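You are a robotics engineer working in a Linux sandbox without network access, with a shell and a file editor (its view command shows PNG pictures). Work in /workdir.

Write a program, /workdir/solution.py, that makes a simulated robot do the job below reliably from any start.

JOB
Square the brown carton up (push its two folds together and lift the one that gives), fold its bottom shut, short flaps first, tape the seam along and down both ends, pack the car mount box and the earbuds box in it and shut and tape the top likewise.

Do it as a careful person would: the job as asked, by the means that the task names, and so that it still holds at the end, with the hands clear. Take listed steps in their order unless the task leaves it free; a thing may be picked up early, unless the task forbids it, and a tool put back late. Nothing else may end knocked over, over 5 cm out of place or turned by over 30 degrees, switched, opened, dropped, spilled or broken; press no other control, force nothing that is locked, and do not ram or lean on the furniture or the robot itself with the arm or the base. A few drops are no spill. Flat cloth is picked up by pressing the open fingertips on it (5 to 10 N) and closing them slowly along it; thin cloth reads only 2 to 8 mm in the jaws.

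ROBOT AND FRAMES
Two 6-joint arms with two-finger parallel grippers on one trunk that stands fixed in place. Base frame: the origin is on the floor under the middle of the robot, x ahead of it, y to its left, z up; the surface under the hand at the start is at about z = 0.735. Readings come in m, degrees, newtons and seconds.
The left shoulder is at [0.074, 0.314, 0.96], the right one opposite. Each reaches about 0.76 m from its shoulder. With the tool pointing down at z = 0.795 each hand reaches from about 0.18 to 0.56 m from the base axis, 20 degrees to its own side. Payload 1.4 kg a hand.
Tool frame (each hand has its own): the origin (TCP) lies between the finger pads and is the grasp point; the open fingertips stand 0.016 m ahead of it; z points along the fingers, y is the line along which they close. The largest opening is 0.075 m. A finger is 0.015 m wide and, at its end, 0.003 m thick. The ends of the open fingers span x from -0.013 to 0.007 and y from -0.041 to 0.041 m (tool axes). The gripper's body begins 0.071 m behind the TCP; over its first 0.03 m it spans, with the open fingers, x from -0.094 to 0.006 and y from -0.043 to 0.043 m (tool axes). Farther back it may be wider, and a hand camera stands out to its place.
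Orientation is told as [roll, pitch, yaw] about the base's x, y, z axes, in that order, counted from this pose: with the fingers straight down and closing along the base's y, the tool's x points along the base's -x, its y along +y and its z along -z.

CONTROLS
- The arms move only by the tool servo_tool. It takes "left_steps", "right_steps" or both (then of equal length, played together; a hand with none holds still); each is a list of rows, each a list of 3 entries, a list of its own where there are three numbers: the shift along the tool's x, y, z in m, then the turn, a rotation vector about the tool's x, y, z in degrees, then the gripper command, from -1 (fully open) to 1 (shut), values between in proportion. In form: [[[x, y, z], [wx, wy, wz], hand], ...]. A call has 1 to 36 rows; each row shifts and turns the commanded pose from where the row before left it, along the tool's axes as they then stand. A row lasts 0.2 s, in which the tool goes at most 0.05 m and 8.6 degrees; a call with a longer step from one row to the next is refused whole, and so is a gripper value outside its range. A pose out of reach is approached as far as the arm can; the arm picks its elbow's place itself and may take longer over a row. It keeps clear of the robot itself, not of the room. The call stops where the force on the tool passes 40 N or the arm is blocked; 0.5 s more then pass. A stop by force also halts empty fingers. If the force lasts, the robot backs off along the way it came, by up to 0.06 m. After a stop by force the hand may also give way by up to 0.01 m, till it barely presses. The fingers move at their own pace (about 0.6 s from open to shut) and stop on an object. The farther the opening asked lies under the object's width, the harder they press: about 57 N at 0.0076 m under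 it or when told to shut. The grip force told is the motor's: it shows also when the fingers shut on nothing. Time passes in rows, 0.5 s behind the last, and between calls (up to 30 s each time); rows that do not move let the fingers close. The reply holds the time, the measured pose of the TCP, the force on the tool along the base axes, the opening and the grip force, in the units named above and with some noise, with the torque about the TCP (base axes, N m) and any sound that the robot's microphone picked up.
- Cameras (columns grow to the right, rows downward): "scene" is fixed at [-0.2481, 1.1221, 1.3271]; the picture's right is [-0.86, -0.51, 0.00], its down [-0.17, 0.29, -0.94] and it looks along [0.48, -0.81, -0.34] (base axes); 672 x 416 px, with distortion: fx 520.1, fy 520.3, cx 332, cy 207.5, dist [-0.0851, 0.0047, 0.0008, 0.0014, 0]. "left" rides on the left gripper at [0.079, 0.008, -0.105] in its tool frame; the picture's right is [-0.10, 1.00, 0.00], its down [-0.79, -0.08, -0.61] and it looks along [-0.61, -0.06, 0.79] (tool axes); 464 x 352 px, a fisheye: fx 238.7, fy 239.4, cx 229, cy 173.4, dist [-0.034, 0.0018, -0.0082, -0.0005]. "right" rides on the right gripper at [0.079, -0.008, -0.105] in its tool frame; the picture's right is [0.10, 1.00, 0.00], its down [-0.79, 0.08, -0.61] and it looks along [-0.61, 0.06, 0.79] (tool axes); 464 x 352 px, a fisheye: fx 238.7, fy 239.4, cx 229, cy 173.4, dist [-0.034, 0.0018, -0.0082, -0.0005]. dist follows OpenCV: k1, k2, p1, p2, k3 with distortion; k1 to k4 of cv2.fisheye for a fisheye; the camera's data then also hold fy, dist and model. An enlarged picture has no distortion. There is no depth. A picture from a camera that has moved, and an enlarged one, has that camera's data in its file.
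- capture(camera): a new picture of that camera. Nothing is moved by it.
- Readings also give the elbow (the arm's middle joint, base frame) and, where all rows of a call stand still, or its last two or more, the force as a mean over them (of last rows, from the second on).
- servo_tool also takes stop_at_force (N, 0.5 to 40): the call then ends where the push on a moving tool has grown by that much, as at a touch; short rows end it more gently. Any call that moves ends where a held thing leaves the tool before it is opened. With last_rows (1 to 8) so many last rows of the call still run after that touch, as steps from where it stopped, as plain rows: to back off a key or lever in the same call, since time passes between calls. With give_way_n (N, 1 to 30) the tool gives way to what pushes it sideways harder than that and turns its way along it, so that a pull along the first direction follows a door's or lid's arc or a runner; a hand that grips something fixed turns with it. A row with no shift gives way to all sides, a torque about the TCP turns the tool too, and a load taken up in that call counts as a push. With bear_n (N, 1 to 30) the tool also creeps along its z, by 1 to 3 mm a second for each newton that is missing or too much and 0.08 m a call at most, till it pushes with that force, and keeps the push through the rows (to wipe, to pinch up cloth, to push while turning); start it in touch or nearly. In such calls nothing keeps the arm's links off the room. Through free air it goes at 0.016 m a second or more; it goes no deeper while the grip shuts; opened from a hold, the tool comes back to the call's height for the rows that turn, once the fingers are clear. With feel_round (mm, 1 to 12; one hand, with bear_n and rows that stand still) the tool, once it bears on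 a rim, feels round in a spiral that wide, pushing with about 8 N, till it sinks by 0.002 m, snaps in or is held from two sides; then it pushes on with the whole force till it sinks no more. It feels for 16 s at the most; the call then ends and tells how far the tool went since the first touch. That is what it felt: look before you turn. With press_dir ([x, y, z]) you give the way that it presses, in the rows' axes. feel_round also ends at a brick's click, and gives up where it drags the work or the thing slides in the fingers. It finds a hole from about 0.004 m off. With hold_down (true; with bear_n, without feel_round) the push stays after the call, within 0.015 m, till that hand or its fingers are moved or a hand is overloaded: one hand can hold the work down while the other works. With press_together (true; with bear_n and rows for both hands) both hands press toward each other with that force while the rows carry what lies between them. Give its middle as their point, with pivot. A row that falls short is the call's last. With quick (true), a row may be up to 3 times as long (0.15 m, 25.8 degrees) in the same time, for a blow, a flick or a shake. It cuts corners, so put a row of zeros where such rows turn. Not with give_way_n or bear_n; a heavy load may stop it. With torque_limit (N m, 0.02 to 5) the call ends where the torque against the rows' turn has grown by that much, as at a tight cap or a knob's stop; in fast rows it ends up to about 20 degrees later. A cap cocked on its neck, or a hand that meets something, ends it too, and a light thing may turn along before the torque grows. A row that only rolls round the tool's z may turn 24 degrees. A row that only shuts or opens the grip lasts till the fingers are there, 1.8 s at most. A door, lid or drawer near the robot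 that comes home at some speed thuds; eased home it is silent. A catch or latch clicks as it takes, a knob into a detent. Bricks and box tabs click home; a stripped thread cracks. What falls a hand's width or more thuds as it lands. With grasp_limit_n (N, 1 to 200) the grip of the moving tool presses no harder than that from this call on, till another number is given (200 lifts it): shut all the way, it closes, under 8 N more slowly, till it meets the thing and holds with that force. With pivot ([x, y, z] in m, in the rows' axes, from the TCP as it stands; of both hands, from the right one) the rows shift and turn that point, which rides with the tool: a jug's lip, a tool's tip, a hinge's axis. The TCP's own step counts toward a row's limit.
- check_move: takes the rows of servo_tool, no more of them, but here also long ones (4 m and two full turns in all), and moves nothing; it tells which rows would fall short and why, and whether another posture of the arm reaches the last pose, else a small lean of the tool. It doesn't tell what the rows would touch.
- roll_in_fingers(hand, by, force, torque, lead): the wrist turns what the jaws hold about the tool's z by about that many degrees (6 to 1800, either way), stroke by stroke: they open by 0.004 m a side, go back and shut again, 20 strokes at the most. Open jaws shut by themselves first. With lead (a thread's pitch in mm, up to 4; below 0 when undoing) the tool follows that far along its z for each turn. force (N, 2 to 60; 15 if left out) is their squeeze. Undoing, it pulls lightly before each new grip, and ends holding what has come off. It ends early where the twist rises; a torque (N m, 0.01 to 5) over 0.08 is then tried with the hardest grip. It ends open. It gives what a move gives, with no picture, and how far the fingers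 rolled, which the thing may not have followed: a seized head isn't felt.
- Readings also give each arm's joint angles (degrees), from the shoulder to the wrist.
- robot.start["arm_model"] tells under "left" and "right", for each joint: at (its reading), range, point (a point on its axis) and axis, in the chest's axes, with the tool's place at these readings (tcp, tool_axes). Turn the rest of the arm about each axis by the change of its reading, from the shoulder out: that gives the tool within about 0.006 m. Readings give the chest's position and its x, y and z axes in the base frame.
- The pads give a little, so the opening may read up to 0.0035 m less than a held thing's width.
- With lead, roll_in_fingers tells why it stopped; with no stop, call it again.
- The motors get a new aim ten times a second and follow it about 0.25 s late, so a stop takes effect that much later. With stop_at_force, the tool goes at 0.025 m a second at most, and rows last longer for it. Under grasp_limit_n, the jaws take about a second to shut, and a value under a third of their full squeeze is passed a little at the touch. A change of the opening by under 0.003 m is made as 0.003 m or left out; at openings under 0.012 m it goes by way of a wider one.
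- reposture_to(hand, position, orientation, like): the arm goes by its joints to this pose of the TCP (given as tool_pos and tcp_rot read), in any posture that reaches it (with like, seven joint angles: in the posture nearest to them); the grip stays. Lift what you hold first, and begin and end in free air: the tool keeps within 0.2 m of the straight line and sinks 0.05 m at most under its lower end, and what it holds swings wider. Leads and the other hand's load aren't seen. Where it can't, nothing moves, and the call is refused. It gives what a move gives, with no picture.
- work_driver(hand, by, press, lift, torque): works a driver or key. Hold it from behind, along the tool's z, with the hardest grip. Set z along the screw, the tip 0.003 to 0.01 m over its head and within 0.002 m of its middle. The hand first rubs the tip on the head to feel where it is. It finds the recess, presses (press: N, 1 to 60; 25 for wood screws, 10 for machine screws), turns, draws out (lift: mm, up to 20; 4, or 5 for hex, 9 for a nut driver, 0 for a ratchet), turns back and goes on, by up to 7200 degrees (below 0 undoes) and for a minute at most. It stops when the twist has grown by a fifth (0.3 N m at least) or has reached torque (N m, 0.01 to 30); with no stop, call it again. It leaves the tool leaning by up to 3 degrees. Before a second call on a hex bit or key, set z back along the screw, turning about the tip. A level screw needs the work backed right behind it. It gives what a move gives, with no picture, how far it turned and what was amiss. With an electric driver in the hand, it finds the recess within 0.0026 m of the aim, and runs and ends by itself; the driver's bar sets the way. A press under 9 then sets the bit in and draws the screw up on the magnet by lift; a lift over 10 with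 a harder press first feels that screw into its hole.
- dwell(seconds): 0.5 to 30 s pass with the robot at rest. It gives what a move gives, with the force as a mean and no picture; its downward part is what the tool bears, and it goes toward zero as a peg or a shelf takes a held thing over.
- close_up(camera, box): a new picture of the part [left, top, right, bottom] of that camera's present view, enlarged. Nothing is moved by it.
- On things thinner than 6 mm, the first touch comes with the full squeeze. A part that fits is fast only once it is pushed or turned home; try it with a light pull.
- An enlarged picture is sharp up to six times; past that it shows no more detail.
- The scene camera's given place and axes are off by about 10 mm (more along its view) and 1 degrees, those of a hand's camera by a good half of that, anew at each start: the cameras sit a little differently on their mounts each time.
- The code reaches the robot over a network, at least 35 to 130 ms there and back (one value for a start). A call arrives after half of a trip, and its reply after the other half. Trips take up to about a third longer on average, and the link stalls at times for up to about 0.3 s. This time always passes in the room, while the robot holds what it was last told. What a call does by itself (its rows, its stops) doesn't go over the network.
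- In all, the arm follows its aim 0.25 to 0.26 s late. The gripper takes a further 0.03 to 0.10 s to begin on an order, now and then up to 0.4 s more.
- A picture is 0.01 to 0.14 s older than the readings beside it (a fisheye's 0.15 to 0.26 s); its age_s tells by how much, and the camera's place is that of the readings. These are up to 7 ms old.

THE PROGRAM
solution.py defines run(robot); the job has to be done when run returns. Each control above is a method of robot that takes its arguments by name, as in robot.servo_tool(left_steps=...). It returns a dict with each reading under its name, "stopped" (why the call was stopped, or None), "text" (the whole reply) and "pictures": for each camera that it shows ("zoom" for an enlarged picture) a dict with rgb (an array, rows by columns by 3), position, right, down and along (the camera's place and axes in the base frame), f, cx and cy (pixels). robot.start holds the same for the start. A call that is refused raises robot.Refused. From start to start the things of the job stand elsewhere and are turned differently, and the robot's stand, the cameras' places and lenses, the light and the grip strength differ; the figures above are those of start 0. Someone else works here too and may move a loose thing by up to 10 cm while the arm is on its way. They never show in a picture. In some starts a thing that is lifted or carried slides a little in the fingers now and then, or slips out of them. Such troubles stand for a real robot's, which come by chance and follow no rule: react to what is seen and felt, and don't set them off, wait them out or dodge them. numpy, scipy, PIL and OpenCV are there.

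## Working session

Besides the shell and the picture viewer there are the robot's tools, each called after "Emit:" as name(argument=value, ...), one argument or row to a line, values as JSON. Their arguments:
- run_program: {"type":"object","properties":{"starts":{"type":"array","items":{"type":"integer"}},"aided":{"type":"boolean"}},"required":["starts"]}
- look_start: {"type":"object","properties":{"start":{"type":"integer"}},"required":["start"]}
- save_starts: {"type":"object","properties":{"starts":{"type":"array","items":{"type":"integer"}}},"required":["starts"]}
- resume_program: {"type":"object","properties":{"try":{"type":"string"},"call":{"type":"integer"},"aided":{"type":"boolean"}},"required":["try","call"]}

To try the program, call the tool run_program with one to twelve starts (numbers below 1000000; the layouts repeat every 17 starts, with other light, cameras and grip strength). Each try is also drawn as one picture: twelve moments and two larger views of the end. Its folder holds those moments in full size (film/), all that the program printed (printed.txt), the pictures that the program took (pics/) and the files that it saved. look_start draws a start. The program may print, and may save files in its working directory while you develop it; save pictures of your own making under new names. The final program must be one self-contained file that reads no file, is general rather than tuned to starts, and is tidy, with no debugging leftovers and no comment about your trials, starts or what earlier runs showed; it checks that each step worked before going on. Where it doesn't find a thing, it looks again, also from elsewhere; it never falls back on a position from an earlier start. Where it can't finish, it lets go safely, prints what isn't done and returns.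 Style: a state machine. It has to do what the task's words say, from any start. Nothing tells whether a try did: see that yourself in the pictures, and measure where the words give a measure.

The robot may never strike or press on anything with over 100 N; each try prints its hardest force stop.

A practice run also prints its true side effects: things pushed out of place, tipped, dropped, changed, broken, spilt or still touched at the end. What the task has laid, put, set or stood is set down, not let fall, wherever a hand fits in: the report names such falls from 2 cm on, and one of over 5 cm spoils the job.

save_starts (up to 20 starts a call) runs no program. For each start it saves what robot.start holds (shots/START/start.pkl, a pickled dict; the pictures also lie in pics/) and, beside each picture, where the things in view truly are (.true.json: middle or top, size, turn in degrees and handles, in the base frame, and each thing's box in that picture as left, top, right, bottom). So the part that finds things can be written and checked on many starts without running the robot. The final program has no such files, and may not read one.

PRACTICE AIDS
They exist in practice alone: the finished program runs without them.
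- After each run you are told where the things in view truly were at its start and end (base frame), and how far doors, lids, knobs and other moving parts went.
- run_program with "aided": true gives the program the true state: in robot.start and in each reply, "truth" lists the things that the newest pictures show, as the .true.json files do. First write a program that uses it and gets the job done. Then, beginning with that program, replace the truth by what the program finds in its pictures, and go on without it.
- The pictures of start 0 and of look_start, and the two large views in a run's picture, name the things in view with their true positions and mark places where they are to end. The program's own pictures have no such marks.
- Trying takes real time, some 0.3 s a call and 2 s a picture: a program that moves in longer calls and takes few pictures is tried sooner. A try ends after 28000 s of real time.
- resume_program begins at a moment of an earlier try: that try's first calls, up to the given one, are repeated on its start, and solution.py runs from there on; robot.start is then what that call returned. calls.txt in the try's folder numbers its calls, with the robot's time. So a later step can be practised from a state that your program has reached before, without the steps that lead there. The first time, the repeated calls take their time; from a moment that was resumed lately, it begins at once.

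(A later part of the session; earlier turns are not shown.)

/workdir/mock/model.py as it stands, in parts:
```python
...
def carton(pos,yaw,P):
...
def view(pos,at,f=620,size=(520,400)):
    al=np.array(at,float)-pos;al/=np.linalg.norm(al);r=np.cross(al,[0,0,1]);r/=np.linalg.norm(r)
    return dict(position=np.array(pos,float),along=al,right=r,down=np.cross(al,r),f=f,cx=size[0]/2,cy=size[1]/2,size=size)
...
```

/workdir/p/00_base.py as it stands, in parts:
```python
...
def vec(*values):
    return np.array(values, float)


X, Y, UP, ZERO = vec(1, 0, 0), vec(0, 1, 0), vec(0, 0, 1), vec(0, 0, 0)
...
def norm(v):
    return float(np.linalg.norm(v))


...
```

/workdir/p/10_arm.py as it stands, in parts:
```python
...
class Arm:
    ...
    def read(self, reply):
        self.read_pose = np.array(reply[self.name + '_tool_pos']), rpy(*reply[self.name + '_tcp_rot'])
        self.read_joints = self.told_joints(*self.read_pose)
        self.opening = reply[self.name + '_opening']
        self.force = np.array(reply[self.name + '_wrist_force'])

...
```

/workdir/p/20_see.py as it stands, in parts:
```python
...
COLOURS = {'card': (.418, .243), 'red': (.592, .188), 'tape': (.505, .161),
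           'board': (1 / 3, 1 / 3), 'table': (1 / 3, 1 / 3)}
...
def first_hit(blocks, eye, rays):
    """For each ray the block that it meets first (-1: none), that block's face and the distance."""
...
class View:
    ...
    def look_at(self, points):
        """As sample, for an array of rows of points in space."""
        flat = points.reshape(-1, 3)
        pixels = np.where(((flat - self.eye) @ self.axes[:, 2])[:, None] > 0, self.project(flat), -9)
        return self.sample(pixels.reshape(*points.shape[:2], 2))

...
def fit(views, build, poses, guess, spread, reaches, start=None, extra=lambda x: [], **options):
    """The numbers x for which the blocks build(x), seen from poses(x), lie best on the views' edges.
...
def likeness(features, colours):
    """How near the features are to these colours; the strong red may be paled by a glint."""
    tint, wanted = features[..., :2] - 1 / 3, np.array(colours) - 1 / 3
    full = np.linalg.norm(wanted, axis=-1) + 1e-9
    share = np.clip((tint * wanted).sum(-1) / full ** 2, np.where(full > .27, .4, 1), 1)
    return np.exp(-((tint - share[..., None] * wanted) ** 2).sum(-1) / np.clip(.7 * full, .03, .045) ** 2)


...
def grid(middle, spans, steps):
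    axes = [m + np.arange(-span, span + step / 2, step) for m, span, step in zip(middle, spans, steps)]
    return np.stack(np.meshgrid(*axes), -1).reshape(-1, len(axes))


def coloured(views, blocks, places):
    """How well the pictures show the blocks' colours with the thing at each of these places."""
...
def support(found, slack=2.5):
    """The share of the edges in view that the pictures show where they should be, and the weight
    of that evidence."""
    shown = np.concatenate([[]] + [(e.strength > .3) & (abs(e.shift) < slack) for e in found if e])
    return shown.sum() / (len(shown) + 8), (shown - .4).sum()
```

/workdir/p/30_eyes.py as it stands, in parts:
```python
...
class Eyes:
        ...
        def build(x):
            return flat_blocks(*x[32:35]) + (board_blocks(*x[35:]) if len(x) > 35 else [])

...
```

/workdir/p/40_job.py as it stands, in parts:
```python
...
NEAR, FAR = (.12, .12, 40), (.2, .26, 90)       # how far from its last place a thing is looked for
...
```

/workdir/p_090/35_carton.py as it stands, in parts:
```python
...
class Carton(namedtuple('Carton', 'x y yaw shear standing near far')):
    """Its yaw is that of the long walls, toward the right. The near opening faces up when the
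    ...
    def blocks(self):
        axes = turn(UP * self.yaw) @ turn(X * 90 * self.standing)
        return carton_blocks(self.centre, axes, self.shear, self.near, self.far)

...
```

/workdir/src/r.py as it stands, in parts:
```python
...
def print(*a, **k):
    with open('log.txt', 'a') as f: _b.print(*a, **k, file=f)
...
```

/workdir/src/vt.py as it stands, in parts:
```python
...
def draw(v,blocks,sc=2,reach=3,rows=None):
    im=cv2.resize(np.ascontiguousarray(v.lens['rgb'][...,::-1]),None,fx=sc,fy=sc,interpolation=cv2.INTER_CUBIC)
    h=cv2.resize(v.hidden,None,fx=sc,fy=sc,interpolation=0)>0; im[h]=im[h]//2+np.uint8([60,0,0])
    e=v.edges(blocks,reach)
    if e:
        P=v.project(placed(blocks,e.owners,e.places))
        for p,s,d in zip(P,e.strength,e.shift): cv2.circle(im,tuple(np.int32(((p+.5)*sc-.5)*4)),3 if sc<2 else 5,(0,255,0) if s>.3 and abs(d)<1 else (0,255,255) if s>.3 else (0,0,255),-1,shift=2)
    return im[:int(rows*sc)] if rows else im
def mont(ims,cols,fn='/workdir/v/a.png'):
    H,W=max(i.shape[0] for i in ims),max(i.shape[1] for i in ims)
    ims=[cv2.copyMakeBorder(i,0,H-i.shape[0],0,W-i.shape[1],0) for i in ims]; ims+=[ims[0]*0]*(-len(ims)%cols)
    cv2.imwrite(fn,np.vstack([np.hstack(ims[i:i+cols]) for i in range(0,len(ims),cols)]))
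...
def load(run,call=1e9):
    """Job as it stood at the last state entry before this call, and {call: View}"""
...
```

```bash
cd /workdir && cat src/vt.py; cat p/35_carton.py; sed -n 1,345p p/20_see.py | sed -n 60,345p
```

```text
import glob,json,pickle,base64,sys,time
for f in sorted(glob.glob('/workdir/p/[0-9]*.py')): exec(open(f).read())
np.set_printoptions(precision=3,suppress=True,linewidth=220)
def draw(v,blocks,sc=2,reach=3,rows=None):
    im=cv2.resize(np.ascontiguousarray(v.lens['rgb'][...,::-1]),None,fx=sc,fy=sc,interpolation=cv2.INTER_CUBIC)
    h=cv2.resize(v.hidden,None,fx=sc,fy=sc,interpolation=0)>0; im[h]=im[h]//2+np.uint8([60,0,0])
    e=v.edges(blocks,reach)
    if e:
        P=v.project(placed(blocks,e.owners,e.places))
        for p,s,d in zip(P,e.strength,e.shift): cv2.circle(im,tuple(np.int32(((p+.5)*sc-.5)*4)),3 if sc<2 else 5,(0,255,0) if s>.3 and abs(d)<1 else (0,255,255) if s>.3 else (0,0,255),-1,shift=2)
    return im[:int(rows*sc)] if rows else im
def mont(ims,cols,fn='/workdir/v/a.png'):
    H,W=max(i.shape[0] for i in ims),max(i.shape[1] for i in ims)
    ims=[cv2.copyMakeBorder(i,0,H-i.shape[0],0,W-i.shape[1],0) for i in ims]; ims+=[ims[0]*0]*(-len(ims)%cols)
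    cv2.imwrite(fn,np.vstack([np.hstack(ims[i:i+cols]) for i in range(0,len(ims),cols)]))
def things(L): return {t['name'].replace('brown carton ',''):t for t in L}
import types,os
exec(open('/workdir/p/dev.py').read())
def load(run,call=1e9):
    """Job as it stood at the last state entry before this call, and {call: View}"""
    d=sorted(glob.glob(f'/workdir/runs/{run}*'))[0]; L=pickle.load(open(d+'/states.pkl','rb')); S=[s for s in L if s['call']<=call and s['call']>0]; S=S[-1] if S else L[0]
    st=pickle.load(open('/workdir/shots/0/start.pkl','rb')); job=Job(types.SimpleNamespace(start=st)); load_job(job,S['job']); V={}
    for s in pickle.load(open(d+'/shots.pkl','rb')):
        v=View({**s['lens'],'rgb':cv2.imdecode(s['png'],1)}); v.arm=getattr(job,s['arm']); v.joints={getattr(job,k):q for k,q in s['joints'].items()}; v.openings={getattr(job,k):q for k,q in s['openings'].items()}
        v.truth=things(s['truth'] or []); v.call=s['call']; V[s['call']]=job.eyes.place(v)
    return job,V


# ---------------------------------------------------------------- what is known of the carton

UNFOLDED, SHORT_IN, SPRUNG, FOLDED = (0, 0, 0, 0), (0, 97, 0, 97), (53, 97, 53, 97), (90, 97, 90, 97)
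HALF_LENGTH, HALF_WIDTH = LENGTH / 2 + CARD, WIDTH / 2 + CARD


class Carton(namedtuple('Carton', 'x y yaw shear standing near far')):
    """Its yaw is that of the long walls, toward the right. The near opening faces up when the
    carton stands, and away from the robot when it lies; near and far hold their flaps' folds."""

    @property
    def centre(self):
        if self.standing:
            return vec(self.x, self.y, BOARD_TOP + HEIGHT / 2 + (FLAP if self.far == UNFOLDED else CARD))
        return vec(self.x, self.y, BOARD_TOP + CARD + WIDTH / 2 * sin(self.shear))

    @property
    def top(self):
        """The middle of the standing carton's upper opening."""
        return self.centre + UP * HEIGHT / 2

    @property
    def left(self):
        return -heading(self.yaw)

    @property
    def away(self):
        return cross(self.left, UP)

    def blocks(self):
        axes = turn(UP * self.yaw) @ turn(X * 90 * self.standing)
        return carton_blocks(self.centre, axes, self.shear, self.near, self.far)

    def leaning(self, arm, inward, forward=0):
        """Axes for a hand that leans in over its end of the carton, its camera outside."""
        out = self.left * arm.side
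        return turn(-self.left * forward) @ frame(-out * sin(inward) - UP * cos(inward), x=out)

    def on_flap(self, hinge, out, fold, radius, off):
        """A point `off` outside a flap at the upper opening, and the flap's outward normal."""
        normal = out * cos(fold) + UP * sin(fold)
        return self.top + hinge + radius * (UP * cos(fold) - out * sin(fold)) + off * normal, normal

    def fold_at(self, hinge, out, point):
        """The fold of a flap that passes through this point."""
        way = point - self.top - hinge
        return wrap(atan2(-way @ out, way[2]) - 60) + 60
def disc_blocks(centre, axes, radius, half, colour):
    size = vec(radius * .99, radius * .265, half)
    return [Block(centre, axes @ turn(UP * angle), size, colour) for angle in range(0, 180, 30)]


def gun_blocks(handle, axes):
    """The axes run from the handle to the nose, toward the roll, and up when the gun lies."""
    roll = handle + axes @ vec(.1205, .024, 0)
    return ([Block(handle, axes, half, 'red') for half in vec((.063, .0115, .011), (.063, .008, .0145))]
            + disc_blocks(roll, axes, .0525, .024, 'tape') + disc_blocks(roll + axes[:, 2] * .024, axes, .037, .001, 'red'))


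def stacked(blocks):
    return [np.array(part) for part in list(zip(*blocks))[:3]]


def first_hit(blocks, eye, rays):
    """For each ray the block that it meets first (-1: none), that block's face and the distance."""
    centres, axes, halves = stacked(blocks)
    start = np.einsum('bi,bij->bj', eye - centres, axes)
    ways = np.einsum('ni,bij->nbj', rays, axes) + 1e-12
    one, two = (-halves - start) / ways, (halves - start) / ways
    entries = np.minimum(one, two)
    entry = entries.max(2)
    entry[(entry > np.maximum(one, two).min(2)) | (entry < 0)] = np.inf
    rows, block = np.arange(len(rays)), entry.argmin(1)
    face, depth = entries[rows, block].argmax(1), entry[rows, block]
    return np.where(np.isfinite(depth), block, -1), axes[block, :, face], depth


def edge_points(blocks, spacing):
    """Points on the blocks' edges: the block, the place in its half sizes and the edge's axis."""
    owners, places, runs = [], [], []
    for index, block in enumerate(blocks):
        for axis in range(3):
            count = int(2 * block.half[axis] / (spacing * (2 if block.colour == 'board' else 1)))
            for signs in itertools.product((-1, 1), repeat=2) if count > 1 else ():
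                place = np.tile(np.insert(vec(*signs), axis, 0), (count, 1))
                place[:, axis] = (np.arange(count) + .5) / count * 2 - 1
                places.append(place)
                owners += [index] * count
                runs += [axis] * count
    return np.array(owners), np.concatenate(places), np.array(runs)


def placed(blocks, owners, places):
    centres, axes, halves = stacked(blocks)
    return centres[owners] + np.einsum('nij,nj->ni', axes[owners], places * halves[owners])


# ---------------------------------------------------------------- pictures

class View:
    """A fisheye picture and its camera: `eye`, `axes` (right, down, along) and the lens's `zoom`."""

    def __init__(self, picture):
        self.lens = picture
        self.eye, self.zoom = np.array(picture['position']), 1.0
        self.axes = frame(picture['along'], x=np.array(picture['right']))
        self.rgb = cv2.GaussianBlur(picture['rgb'].astype(np.float32), (0, 0), .7) + 4
        self.uncover()
        self.balance(np.ones(3))

    def uncover(self):
        rows, columns = np.indices(self.rgb.shape[:2])
        self.hidden = np.uint8(np.hypot(columns - self.lens['cx'], rows - self.lens['cy']) > self.lens['f'])

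    def balance(self, grey):
        rgb = self.rgb / (grey / grey.mean()).astype(np.float32)
        total = rgb.sum(2)
        self.features = np.dstack([rgb[..., 0] / total, rgb[..., 2] / total, np.log(total)])

    def project(self, points, pose=None):
        eye, axes, zoom = pose or (self.eye, self.axes, self.zoom)
        x, y, z = ((np.atleast_2d(points) - eye) @ axes).T
        radius = np.hypot(x, y) + 1e-12
        angle = np.minimum(np.arctan2(radius, z), 1.3)
        scale = zoom * angle * np.polyval([*self.lens['dist'][::-1], 1], angle ** 2) / radius
        return np.stack([self.lens['cx'] + self.lens['f'] * x * scale,
                         self.lens['cy'] + self.lens['fy'] * y * scale], 1)

    def hide(self, points, margin=4):
        """Marks the outline of a part of the robot as not to be trusted."""
        points = points[(points - self.eye) @ self.axes[:, 2] > .01]
        if len(points) > 2:
            hull = cv2.convexHull(self.project(points).round().astype(np.int32))
            cv2.fillConvexPoly(self.hidden, hull, 1)
            cv2.polylines(self.hidden, [hull], True, 1, 2 * margin)

    def covered(self, blocks):
        """The mask of the trusted pixels in which these blocks show."""
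        mask = np.zeros_like(self.hidden)
        for block in blocks:
            corners = block.centre + grid(ZERO, (1, 1, 1), (1, 1, 1)) * block.half @ block.axes.T
            cv2.fillConvexPoly(mask, cv2.convexHull(self.project(corners).round().astype(np.int32)), 1)
        return mask > self.hidden

    def pattern(self, mask):
        """The masked pixels, each against those around it, which glare and shade leave much the same."""
        weight = np.float32(mask)

        def around(values, size):
            return cv2.GaussianBlur(values * weight, (0, 0), size) / (cv2.GaussianBlur(weight, (0, 0), size) + 1e-6)

        detail = np.dstack([(around(self.features[..., k], 1) - around(self.features[..., k], 8)) / grain
                            for k, grain in enumerate((.01, .01, .03))])
        return unit((detail / np.sqrt(around((detail ** 2).sum(2), 8) + 1)[..., None])[mask].ravel())

    def sample(self, pixels):
        """The features at these pixels, and whether they can be trusted."""
        x, y = np.float32(pixels[..., 0]), np.float32(pixels[..., 1])
        hidden = cv2.remap(self.hidden, x, y, cv2.INTER_NEAREST, borderValue=1)
        return cv2.remap(self.features, x, y, cv2.INTER_LINEAR, borderMode=cv2.BORDER_REPLICATE), hidden == 0

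    def look_at(self, points):
        """As sample, for an array of rows of points in space."""
        flat = points.reshape(-1, 3)
        pixels = np.where(((flat - self.eye) @ self.axes[:, 2])[:, None] > 0, self.project(flat), -9)
        return self.sample(pixels.reshape(*points.shape[:2], 2))

    def edges(self, blocks, reach, spacing=.008, inner=True):
        """Looks up to `reach` pixels across each visible edge of the blocks for it in the picture."""
        owners, places, runs = edge_points(blocks, spacing)
        points = placed(blocks, owners, places)
        rays = points - self.eye
        depth = np.linalg.norm(rays, axis=1)
        aside = np.cross(rays, stacked(blocks)[1][owners, :, runs])
        aside *= (.8 * depth / self.lens['f'] / (np.linalg.norm(aside, axis=1) + 1e-9))[:, None]
        a, face_a, depth_a = first_hit(blocks, self.eye, rays - aside)
        b, face_b, depth_b = first_hit(blocks, self.eye, rays + aside)
        names = np.array([block.colour for block in blocks] + ['table'])
        tints = np.array([COLOURS[name] for name in names])
        change = tints[b] - tints[a]
        contrast = np.linalg.norm(change, axis=1)
        rim = (names[a] == 'board') * 1.0 * (b < 0) - (names[b] == 'board') * 1.0 * (a < 0)
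        crease = inner & (names[a] == 'card') & (names[b] == 'card') & (abs((face_a * face_b).sum(1)) < .8)
        own = ((a == owners) & (abs(depth_a - 1) < .03)) | ((b == owners) & (abs(depth_b - 1) < .03))
        front = np.minimum(depth_a, depth_b) > .97
        keep = own & front & ((contrast > .03) | (rim != 0) | crease) & (rays @ self.axes[:, 2] > .25 * depth)
        if not keep.any():
            return None
        weights = np.c_[change / (contrast ** 2 + 1e-9)[:, None], rim / .4 + crease / .5][keep]
        points, runs = points[keep], stacked(blocks)[1][owners, :, runs][keep]
        pixels = self.project(points)
        normals = (self.project(points + runs * 1e-3) - pixels) @ [[0, 1], [-1, 0]]
        normals *= np.sign(((self.project(points + aside[keep]) - pixels) * normals).sum(1))[:, None]
        normals /= np.linalg.norm(normals, axis=1)[:, None] + 1e-12
        steps = np.arange(-reach - 2, reach + 3)
        features, trusted = self.sample(pixels[:, None] + normals[:, None] * steps[:, None])
        profile = np.einsum('nsk,nk->ns', features, weights)
        rise = profile[:, 3:] + profile[:, 2:-1] - profile[:, 1:-2] - profile[:, :-3]
        rise = np.where(crease[keep, None], abs(rise), rise) / 1.4
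        rise *= trusted[:, 3:] & trusted[:, :-3]
        middle = steps[1:-2] + .5
        best = (np.minimum(rise, 1 + rise / 20) * (1 - .4 * (middle / (reach + 1)) ** 2))[:, 1:-1].argmax(1) + 1
        rows = np.arange(len(best))
        low, top, high = rise[rows, best - 1], rise[rows, best], rise[rows, best + 1]
        shift = middle[best] + np.clip((high - low) / (2 * np.maximum(2 * top - low - high, 1e-6)), -1, 1)
        seen = trusted[:, reach + 2]
        return Edges(owners[keep][seen], places[keep][seen], normals[seen],
                     (pixels + normals * shift[:, None])[seen], np.clip(top * 2.5 - .4, 0, 1)[seen], shift[seen])


Edges = namedtuple('Edges', 'owners places normals found strength shift')


def linear(function, x, units):
    """A function's value at x, and its slopes per unit of each number."""
    value = function(x)
    return value, np.array([function(x + step) - value for step in np.diag(units / 100)]).T * 100


def fit(views, build, poses, guess, spread, reaches, start=None, extra=lambda x: [], **options):
    """The numbers x for which the blocks build(x), seen from poses(x), lie best on the views' edges.
    `spread` tells how far off each number of the guess may be; extra(x) are other misses, in their
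    own spreads. Also gives the last edges found."""
    guess, spread = np.array(guess, float), np.array(spread, float)
    x = np.array(guess if start is None else start)
    for reach in reaches:
        blocks, found = build(x), []
        for view, pose in zip(views, poses(x)):
            view.eye, view.axes, view.zoom = pose
            found.append(view.edges(blocks, reach, **options))

        def misses(x):
            blocks = build(x)
            return np.concatenate([[]] + [
                ((view.project(placed(blocks, e.owners, e.places), pose) - e.found) * e.normals).sum(1)
                for view, pose, e in zip(views, poses(x), found) if e])

        def doubts(x):
            return np.r_[(x - guess) / spread, extra(x)]

        strength = np.concatenate([[]] + [e.strength for e in found if e])
        (miss, slopes), (doubt, leanings) = linear(misses, x, spread), linear(doubts, x, spread)
        step = np.zeros(len(x))
        for scale in np.geomspace(max(reach / 1.5, .8), max(reach / 8, .6), 6):
            weight = strength / (1 + ((miss + slopes @ step) / scale) ** 2) ** 2 / max(reach, 3) ** 2
            step = -np.linalg.solve(slopes.T * weight @ slopes + leanings.T @ leanings,
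                                    slopes.T * weight @ miss + leanings.T @ doubt)
        x += step * spread
    return x, found


def likeness(features, colours):
    """How near the features are to these colours; the strong red may be paled by a glint."""
    tint, wanted = features[..., :2] - 1 / 3, np.array(colours) - 1 / 3
    full = np.linalg.norm(wanted, axis=-1) + 1e-9
    share = np.clip((tint * wanted).sum(-1) / full ** 2, np.where(full > .27, .4, 1), 1)
    return np.exp(-((tint - share[..., None] * wanted) ** 2).sum(-1) / np.clip(.7 * full, .03, .045) ** 2)


def moved(points, places):
    """The points for each of the places (x, y, yaw) of the thing that they belong to."""
    x, y, z = points.T
    c, s = cos(places[:, 2:]), sin(places[:, 2:])
    return np.stack([places[:, :1] + c * x - s * y, places[:, 1:2] + s * x + c * y, z + 0 * c], -1)


def grid(middle, spans, steps):
    axes = [m + np.arange(-span, span + step / 2, step) for m, span, step in zip(middle, spans, steps)]
    return np.stack(np.meshgrid(*axes), -1).reshape(-1, len(axes))


def coloured(views, blocks, places):
    """How well the pictures show the blocks' colours with the thing at each of these places."""
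    owners, spots, _ = edge_points(blocks, max(block.half.max() for block in blocks) / 3)
    points, tints = placed(blocks, owners, spots * .85), np.array([COLOURS[block.colour] for block in blocks])
    bare = (tints[first_hit(blocks, UP * 9, points - UP * 9)[0]] == tints[owners]).all(1)
    chosen = np.nonzero(bare)[0][np.linspace(0, bare.sum() - 1, 70).astype(int)]
    points, colours, scores = points[chosen], tints[owners[chosen]], []
    for some in np.array_split(places, len(places) // 5000 + 1):
        seen = [view.look_at(moved(points, some)) for view in views]
        scores.append(sum(((likeness(features, colours) - .3) * trusted).mean(1) for features, trusted in seen))
    return np.concatenate(scores) / len(views) / .7


def find_print(view, box, places, foot):
    """The place (x, y, yaw), at or near one of those given, where the view shows the print of a box
    with its foot at this height best, and how well."""
    light = np.float32([list(map(int, row)) for row in box.print + box.print[::-1]])
    cells = grid(UP * (foot + box.size[2]), np.r_[light.shape[::-1], 1] * .002 - .002, [.004] * 3)
    around = np.float32(np.exp(-((cells[:, None] - cells) ** 2).sum(2) / 2 / .008 ** 2))
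    around /= around.sum(0)

    def scores(places):
        features, trusted = view.look_at(moved(cells, places))

        def detail(values, grain):
            """Each cell against those around it, which glare and shade leave much the same."""
            values = (values - (values * trusted) @ around / (trusted @ around + 1e-6)) * trusted
            return values / np.sqrt(values ** 2 @ around + grain ** 2)

        seen, wanted = detail(features[..., 2], .045), detail(light.ravel(), .55)
        match = (seen * wanted).mean(1) / np.sqrt(np.maximum((seen ** 2).mean(1), .3) * (wanted ** 2).mean(1) + 1e-6)
        tint = (likeness(features, box.colour) * trusted).mean(1)
        return match * np.minimum(1, tint / .15) * np.minimum(1, trusted.mean(1) / .7)

    rough, found = np.concatenate([scores(some) for some in np.array_split(places, len(places) // 500 + 1)]), []
    for _ in range(4):
        place = places[rough.argmax()]
        rough[(abs(places - place) < (.009, .009, 20)).all(1)] = -1
        for step in vec((.0015, .0015, 3), (.0005, .0005, 1)):
            near = grid(place, step * 2, step)
            score = scores(near)
            place = near[score.argmax()]
        found.append((place, score.max()))
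    return max(found, key=lambda match: match[1])


def visible(views, points, blocks):
    """The features of the points, as often as a view shows them past the blocks."""
    seen = []
    for view in views:
        (features,), (trusted,) = view.look_at(points[None])
        seen.append(features[trusted & (first_hit(blocks, view.eye, points - view.eye)[2] > .99)])
    return np.concatenate(seen)


def support(found, slack=2.5):
    """The share of the edges in view that the pictures show where they should be, and the weight
    of that evidence."""
    shown = np.concatenate([[]] + [(e.strength > .3) & (abs(e.shift) < slack) for e in found if e])
    return shown.sum() / (len(shown) + 8), (shown - .4).sum()
```

```bash
cd /workdir && sed -n 1,60p p/30_eyes.py; sed -n 1,58p p/20_see.py | cut -c1-170; cat > src/t1.py <<'E'
exec(open('/workdir/src/vt.py').read())
ims=[]
for run,calls in (('093_start18',(333,335,337,339)),('093_start24',(312,314,316,318)),('093_start19',(390,392)),('093_start17',(382,))):
    job,V=load(run,calls[0])
    for c in calls: ims.append(draw(V[c],job.carton.blocks(),1))
mont(ims,4)
E
python3 src/t1.py
```

```text
# ---------------------------------------------------------------- the hand cameras

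FINGER = vec((-.008, 0, .016), (.006, 0, .016), (-.008, .003, .016), (.006, .003, .016), (-.014, 0, .011),
             (-.088, 0, -.057), (.006, 0, -.07), (.006, .031, -.058), (-.088, .029, -.057), (-.04, .017, -.012))
TIP_MARKS = vec((.0037, -.0398, .015), (.0037, .0398, .015))   # the open tips as the camera sees them
PALM = vec(*itertools.product((-.096, -.05, .008), (-.07, 0, .07), (-.058, -.1)))
BALL = vec(*(unit(v) for v in itertools.product((-1, 0, 1), repeat=3) if any(v)))


class Eyes:
    """Takes pictures with the hand cameras and learns from them how the arms truly stand."""

    def __init__(self, body):
        self.body = body
        self.told, self.mount, self.grey = {}, {}, {}
        for arm in body.arms:
            view, (p, R) = View(body.robot.start['pictures'][arm.name]), arm.read_pose
            self.told[arm] = self.mount[arm] = R.T @ (view.eye - p), R.T @ view.axes, 1.0
            self.grey[arm] = np.ones(3)

    def take(self, arm):
        view = View(self.body.note(self.body.robot.capture(camera=arm.name))['pictures'][arm.name])
        place, axes, _ = self.told[arm]
        tool = view.axes @ axes.T
        view.arm, view.joints = arm, {other: other.read_joints for other in self.body.arms}
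        view.joints[arm] = arm.told_joints(view.eye - tool @ place, tool)
        view.openings = {other: other.opening for other in self.body.arms}
        return self.place(view)

    def place(self, view):
        """Gives a view the camera's true pose and colours, and hides the robot in it."""
        view.eye, view.axes, view.zoom = self.camera(
            view, view.arm.offset, view.arm.shift, self.mount[view.arm])
        view.balance(self.grey[view.arm])
        view.uncover()
        view.hidden[262:] = 1
        for arm, q in view.joints.items():
            p, R, joints, _ = arm.chain(q + arm.offset)
            for side in (-1, 1):
                view.hide(p + ((FINGER + Y * view.openings[arm] / 2) * vec(1, side, 1)) @ R.T)
            view.hide(p + PALM @ R.T)
            if arm is not view.arm:
                view.hide(p + np.r_[BALL * .03 + vec(.087, 0, -.116), BALL * .04 + vec(-.044, 0, -.12)] @ R.T)
                for a, b in zip(joints, [*joints[1:], p + R @ vec(-.044, 0, -.1)]):
                    view.hide(np.r_[a + BALL * .055, b + BALL * .055])
        return view

    @staticmethod
    def camera(view, offset, shift, mount):
        p, R = view.arm.fk(view.joints[view.arm] + offset)
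        return p - view.arm.shift + shift + R @ mount[0], R @ mount[1], mount[2]

    def learn_grey(self, views):
        """The colour that the board has in each camera."""
        points = grid((.45, -.2, BOARD_TOP), (.13, .36, 0), (.02, .02, 1))[None]
        for arm in self.body.arms:
            self.grey[arm] = np.ones(3)
            seen = [self.place(view).look_at(points) for view in views if view.arm is arm]
            red, blue = np.concatenate([features[trusted][:, :2] for features, trusted in seen]).T
            plain = red - blue < np.percentile(red - blue, 20) + .04
# ---------------------------------------------------------------- models of things

BOARD_TOP = .741
LENGTH, WIDTH, HEIGHT, FLAP, CARD = .22, .15, .101, .076, .0036

# A box's print is given from one long side to the middle, in cells of 4 mm, from dark (0) to light (9).
Box = namedtuple('Box', 'size weight colour print')
BOXES = {'car mount box': Box(vec(.105, .055, .048), 1.5, (.394, .364),
                              ('1110000000000111242123979', '1221000000000000243123747', '1441000165000000153113758',
                               '2431024587443010043113879', '1341048888886161032112646', '1441048888887671262112868')),
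         'earbuds box': Box(vec(.075, .054, .032), .6, (.475, .16),
                            ('777777777777677999', '777777777777567888', '756763477777567888',
                             '756730067777557899', '756740012367667878', '756776666677557888'))}

# A thing is a list of blocks; `axes` holds a block's axes as columns, `half` its half sizes.
Block = namedtuple('Block', 'centre axes half colour')

# Shares of red and of blue in each colour, in light in which the board is grey.
COLOURS = {'card': (.418, .243), 'red': (.592, .188), 'tape': (.505, .161),
           'board': (1 / 3, 1 / 3), 'table': (1 / 3, 1 / 3)}


def board_blocks(x, y, yaw):
    return [Block(vec(x, y, BOARD_TOP - .003), turn(UP * yaw), vec(.23, .49, .003), 'board')]


def carton_blocks(centre, axes, shear=90.0, near=(0, 0, 0, 0), far=(0, 0, 0, 0)):
    """Walls and flaps. The axes run along the long walls, from the far opening to the near one,
    and across; near and far are the flaps' folds at the two openings, a long flap first."""
    along, mouth, across = axes.T
    side = WIDTH * (along * cos(shear) + across * sin(shear))
    corners = [centre + along * LENGTH * a + side * b for a, b in ((-.5, -.5), (.5, -.5), (.5, .5), (-.5, .5))]
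    openings = (mouth, near), (-mouth, far)
    blocks = [Block(centre + end * HEIGHT / 2, axes, vec(LENGTH / 2 + CARD, CARD / 2, WIDTH / 2 + CARD), 'card')
              for end, folds in openings if folds[0] == 90]     # shut flaps look like one lid
    for k in range(4):
        a, b = corners[k], corners[(k + 1) % 4]
        run, half = unit(b - a), norm(b - a) / 2
        out = cross(mouth, run)
        middle = (a + b + out * CARD) / 2
        high, low = (HEIGHT / 2 - .004 * (k % 2 and folds[0] < 90) for _, folds in openings)
        blocks.append(Block(middle + mouth * (high - low) / 2, np.stack([run, mouth, out], 1),
                            vec(half, (high + low) / 2, CARD / 2), 'card'))
        for (end, folds), hinge in zip(openings, (high, low)):
            way = end * cos(folds[k]) - out * sin(folds[k])
            if folds[0] < 90:
                blocks.append(Block(middle + end * hinge + way * FLAP / 2, np.stack([run, way, cross(run, way)], 1),
                                    vec(half - .003, FLAP / 2, CARD / 2), 'card'))
    return blocks


def flat_blocks(x, y, yaw):
    return carton_blocks(vec(x, y, BOARD_TOP + .0062), turn(UP * yaw), 2.0)


def box_blocks(box, foot, axes):
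    return [Block(foot + axes[:, 2] * box.size[2] / 2, axes, box.size / 2, box.colour)]
```

View /workdir/v/a.png

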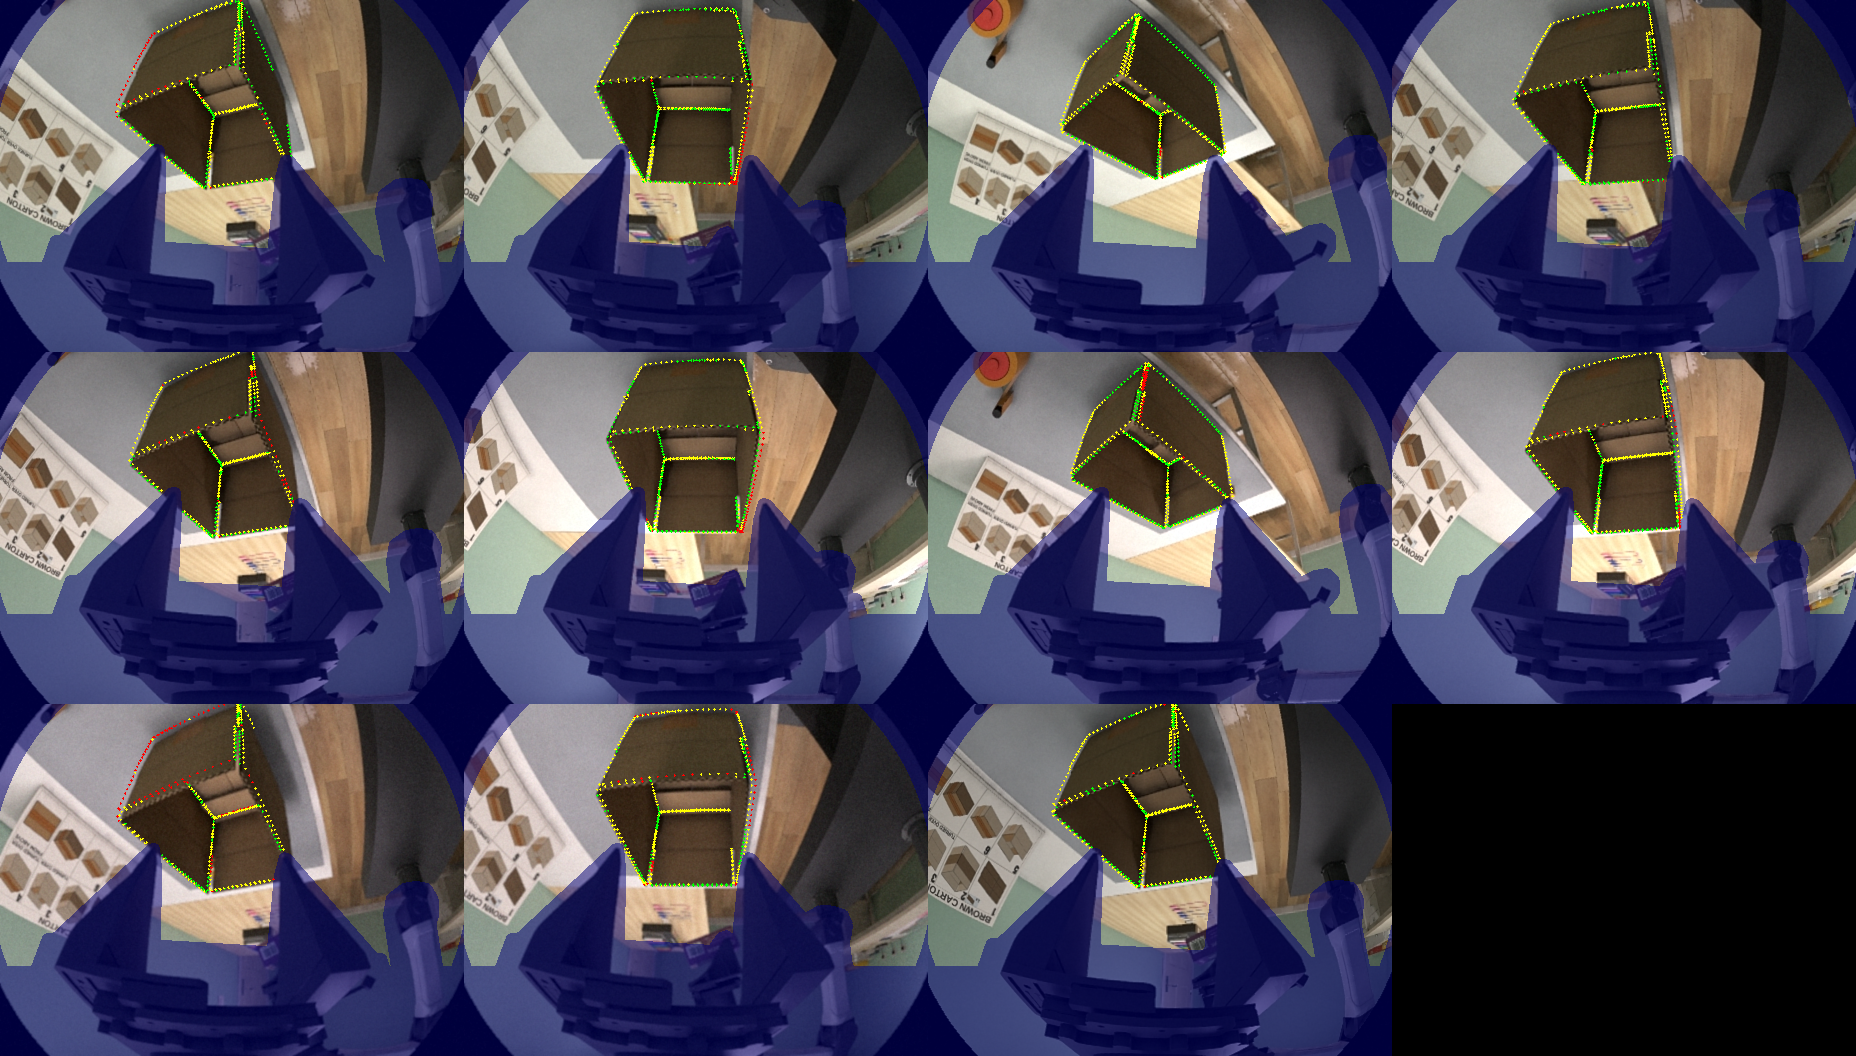

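```bash
cd /workdir && cat > src/t1.py <<'E'
exec(open('/workdir/src/vt.py').read())
for run,calls in (('093_start18',(333,335,337,339)),('093_start24',(312,314,316,318)),('093_start19',(390,392)),('093_start17',(382,))):
    job,V=load(run,calls[0]); c=job.carton; B=c.blocks()
    for k in calls:
        v=V[k]; out=[]
        for b in B[:]:
            P=b.centre+grid(ZERO,(.7,.7,0),(.2,.2,1))*b.half@b.axes.T if b.half[2]<.003 else b.centre+grid(ZERO,(.7,0,.7),(.2,1,.2))*b.half@b.axes.T
            (f,),(t,)=v.look_at(P[None]); ok=t&(first_hit(B,v.eye,P-v.eye)[2]>.97)
            if ok.sum()>15: m=np.median(f[ok],0); out.append('(%.3f %.3f L%d %.2f)'%(m[0],m[1],np.exp(m[2])/3,likeness(f[ok],COLOURS['card']).mean()))
        print(run[-2:],k,'%.2f'%coloured([v],Carton(0,0,0,*c[3:]).blocks(),np.array([c[:3]]))[0],*out)
E
python3 src/t1.py
```

```text
18 333 0.56 (0.413 0.254 L95 0.93) (0.477 0.192 L37 0.08) (0.459 0.208 L41 0.29) (0.416 0.235 L59 0.83) (0.415 0.236 L63 0.97) (0.430 0.230 L54 0.82) (0.427 0.236 L63 0.94)
18 335 0.64 (0.412 0.254 L93 0.92) (0.469 0.197 L35 0.15) (0.452 0.213 L40 0.41) (0.418 0.232 L53 0.76) (0.416 0.233 L57 0.94) (0.433 0.230 L51 0.80) (0.427 0.235 L61 0.92)
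18 337 0.54 (0.481 0.187 L41 0.05) (0.461 0.206 L47 0.25) (0.413 0.241 L67 0.92) (0.411 0.241 L72 0.97) (0.434 0.223 L42 0.73) (0.435 0.221 L41 0.65) (0.427 0.235 L58 0.91) (0.423 0.237 L71 0.96)
18 339 0.61 (0.413 0.253 L87 0.94) (0.477 0.189 L33 0.08) (0.458 0.209 L37 0.32) (0.419 0.233 L53 0.78) (0.416 0.233 L58 0.94) (0.432 0.231 L50 0.82) (0.426 0.234 L58 0.92)
24 312 0.57 (0.413 0.254 L83 0.91) (0.466 0.201 L38 0.17) (0.446 0.220 L48 0.53) (0.417 0.231 L51 0.77) (0.411 0.236 L59 0.95) (0.436 0.230 L49 0.76) (0.426 0.234 L58 0.92)
24 314 0.66 (0.410 0.257 L94 0.87) (0.454 0.212 L45 0.31) (0.440 0.225 L53 0.67) (0.416 0.232 L54 0.72) (0.411 0.234 L61 0.93) (0.434 0.230 L53 0.79) (0.425 0.237 L66 0.95)
24 316 0.59 (0.467 0.199 L43 0.15) (0.450 0.217 L53 0.48) (0.411 0.239 L60 0.93) (0.410 0.240 L66 0.96) (0.437 0.225 L54 0.70) (0.437 0.223 L58 0.66) (0.426 0.236 L51 0.92) (0.423 0.237 L66 0.96)
24 318 0.46 (0.409 0.258 L88 0.87) (0.459 0.207 L42 0.26) (0.443 0.223 L53 0.63) (0.415 0.233 L55 0.76) (0.411 0.236 L63 0.94) (0.435 0.230 L53 0.78) (0.425 0.237 L65 0.94)
19 390 0.59 (0.412 0.253 L96 0.91) (0.477 0.194 L38 0.18) (0.459 0.207 L41 0.28) (0.414 0.241 L65 0.66) (0.414 0.239 L70 0.97) (0.435 0.232 L63 0.82) (0.429 0.235 L69 0.91)
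19 392 0.59 (0.415 0.251 L81 0.93) (0.469 0.196 L38 0.17) (0.458 0.208 L42 0.34) (0.417 0.235 L57 0.72) (0.411 0.235 L59 0.94) (0.435 0.231 L58 0.78) (0.429 0.235 L68 0.91)
17 382 0.64 (0.414 0.254 L68 0.93) (0.467 0.200 L34 0.21) (0.445 0.220 L39 0.59) (0.415 0.234 L49 0.82) (0.413 0.235 L51 0.95) (0.439 0.224 L39 0.67) (0.429 0.231 L46 0.87)
```

```bash
cd /workdir && cat > src/t1.py <<'E'
exec(open('/workdir/src/vt.py').read())
for run,calls in (('093_start18',(333,335,339)),('093_start24',(312,)),('093_start19',(390,))):
    job,V=load(run,calls[0]); c=job.carton
    for k in calls:
        v=V[k]; views=[v]; build=lambda *x: Carton(*x,*c[4:]).blocks(); guess=np.array(c[:4]); poses=[(v.eye,v.axes,v.zoom)]
        places=grid(guess[:3],NEAR,(.01,.01,10)); score=coloured(views,build(0,0,0,*guess[3:]),places)
        print(run,k,guess)
        for i in range(6):
            best=places[score.argmax()] if i else guess[:3]
            near = max(1, .3 / min(norm(view.eye - block.centre) for view in views for block in build(*best, *guess[3:])))
            x, found = fit(views, lambda x: build(*x), lambda x: poses, np.r_[best, guess[3:]],[.02, .02, 12, 8], np.int32(vec(13, 9, 6, 4, 4) * near))
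            print('  ',best,'%.2f'%score.max(),x,np.round(support(found,2.5*near),2),round(near,2))
            if i: score[(abs(places - best) < (.025, .025, 25)).all(1)] = -9
E
python3 src/t1.py
```

```text
093_start18 333 [  0.386   0.026 -89.837  93.085]
   [  0.386   0.026 -89.837] 0.83 [  0.386   0.032 -90.069  90.085] [  0.85 183.  ] 1.11
   [   0.296    0.056 -109.837] 0.83 [   0.295    0.059 -115.223   92.22 ] [  0.28 -44.4 ] 1.16
   [  0.306   0.046 -79.837] 0.81 [  0.306   0.049 -72.629  92.41 ] [  0.2 -69.6] 1.16
   [  0.326   0.146 -99.837] 0.80 [  0.33    0.147 -99.496  93.361] [  0.17 -79.2 ] 1
   [  0.286   0.086 -99.837] 0.79 [   0.282    0.088 -104.094   92.956] [  0.16 -95.6 ] 1.1
   [  0.316   0.086 -99.837] 0.77 [   0.322    0.097 -103.714   91.946] [  0.18 -86.2 ] 1.09
093_start18 335 [  0.386   0.026 -89.837  93.085]
   [  0.386   0.026 -89.837] 0.87 [  0.384   0.028 -90.25   91.653] [  0.81 175.4 ] 1.16
   [  0.316   0.046 -89.837] 0.87 [  0.305   0.03  -89.535  94.266] [  0.29 -41.4 ] 1.12
   [  0.306   0.096 -89.837] 0.85 [  0.305   0.088 -89.994  92.53 ] [  0.18 -76.8 ] 1
   [   0.336    0.076 -109.837] 0.84 [   0.335    0.066 -111.286   93.594] [  0.17 -81.8 ] 1.02
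   [  0.306   0.126 -79.837] 0.83 [  0.304   0.126 -89.467  92.97 ] [  0.17 -64.2 ] 1
   [   0.356    0.126 -109.837] 0.82 [  0.358   0.125 -99.552  92.476] [  0.18 -68.  ] 1
093_start18 339 [  0.386   0.026 -89.837  93.085]
   [  0.386   0.026 -89.837] 0.87 [  0.383   0.029 -90.218  91.508] [  0.86 177.6 ] 1.13
   [  0.296   0.066 -79.837] 0.87 [  0.295   0.071 -81.19   92.227] [   0.14 -105.  ] 1.09
   [  0.296   0.036 -79.837] 0.86 [  0.294   0.037 -83.258  93.076] [   0.16 -100.4 ] 1.17
   [  0.296   0.106 -79.837] 0.85 [  0.295   0.106 -79.759  92.928] [   0.11 -112.2 ] 1
   [  0.326   0.046 -89.837] 0.83 [  0.333   0.031 -91.32   93.826] [  0.28 -45.8 ] 1.14
   [  0.306   0.146 -79.837] 0.81 [  0.294   0.139 -77.981  93.416] [  0.15 -80.6 ] 1
093_start24 312 [  0.383   0.024 -91.02   90.894]
   [  0.383   0.024 -91.02 ] 0.81 [  0.386   0.03  -90.213  89.489] [  0.85 174.4 ] 1.11
   [  0.273   0.054 -91.02 ] 0.81 [  0.272   0.054 -88.853  90.868] [  0.25 -60.4 ] 1.15
   [  0.313   0.044 -71.02 ] 0.79 [  0.313   0.042 -66.567  88.582] [  0.25 -58.8 ] 1.11
   [   0.303    0.044 -111.02 ] 0.79 [   0.307    0.047 -111.768   90.545] [  0.25 -54.4 ] 1.16
   [   0.293    0.084 -101.02 ] 0.78 [   0.288    0.081 -100.264   90.856] [   0.14 -100.6 ] 1.08
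   [  0.313   0.124 -91.02 ] 0.78 [  0.321   0.125 -90.971  90.768] [   0.12 -102.6 ] 1
093_start19 390 [  0.383   0.014 -90.55   89.442]
   [  0.383   0.014 -90.55 ] 0.68 [  0.385   0.025 -89.801  89.592] [  0.85 181.6 ] 1.12
   [  0.273   0.054 -90.55 ] 0.68 [  0.272   0.048 -89.509  88.966] [  0.22 -72.2 ] 1.16
   [  0.283   0.024 -90.55 ] 0.66 [  0.273   0.024 -88.971  90.244] [  0.24 -64.4 ] 1.23
   [  0.293   0.104 -90.55 ] 0.65 [  0.272   0.1   -88.562  89.3  ] [  0.22 -64.  ] 1.03
   [  0.403   0.024 -70.55 ] 0.63 [  0.409   0.022 -76.273  93.693] [  0.37 -10.8 ] 1.01
   [  0.293   0.134 -90.55 ] 0.61 [  0.272   0.127 -89.229  89.802] [  0.19 -65.  ] 1
```

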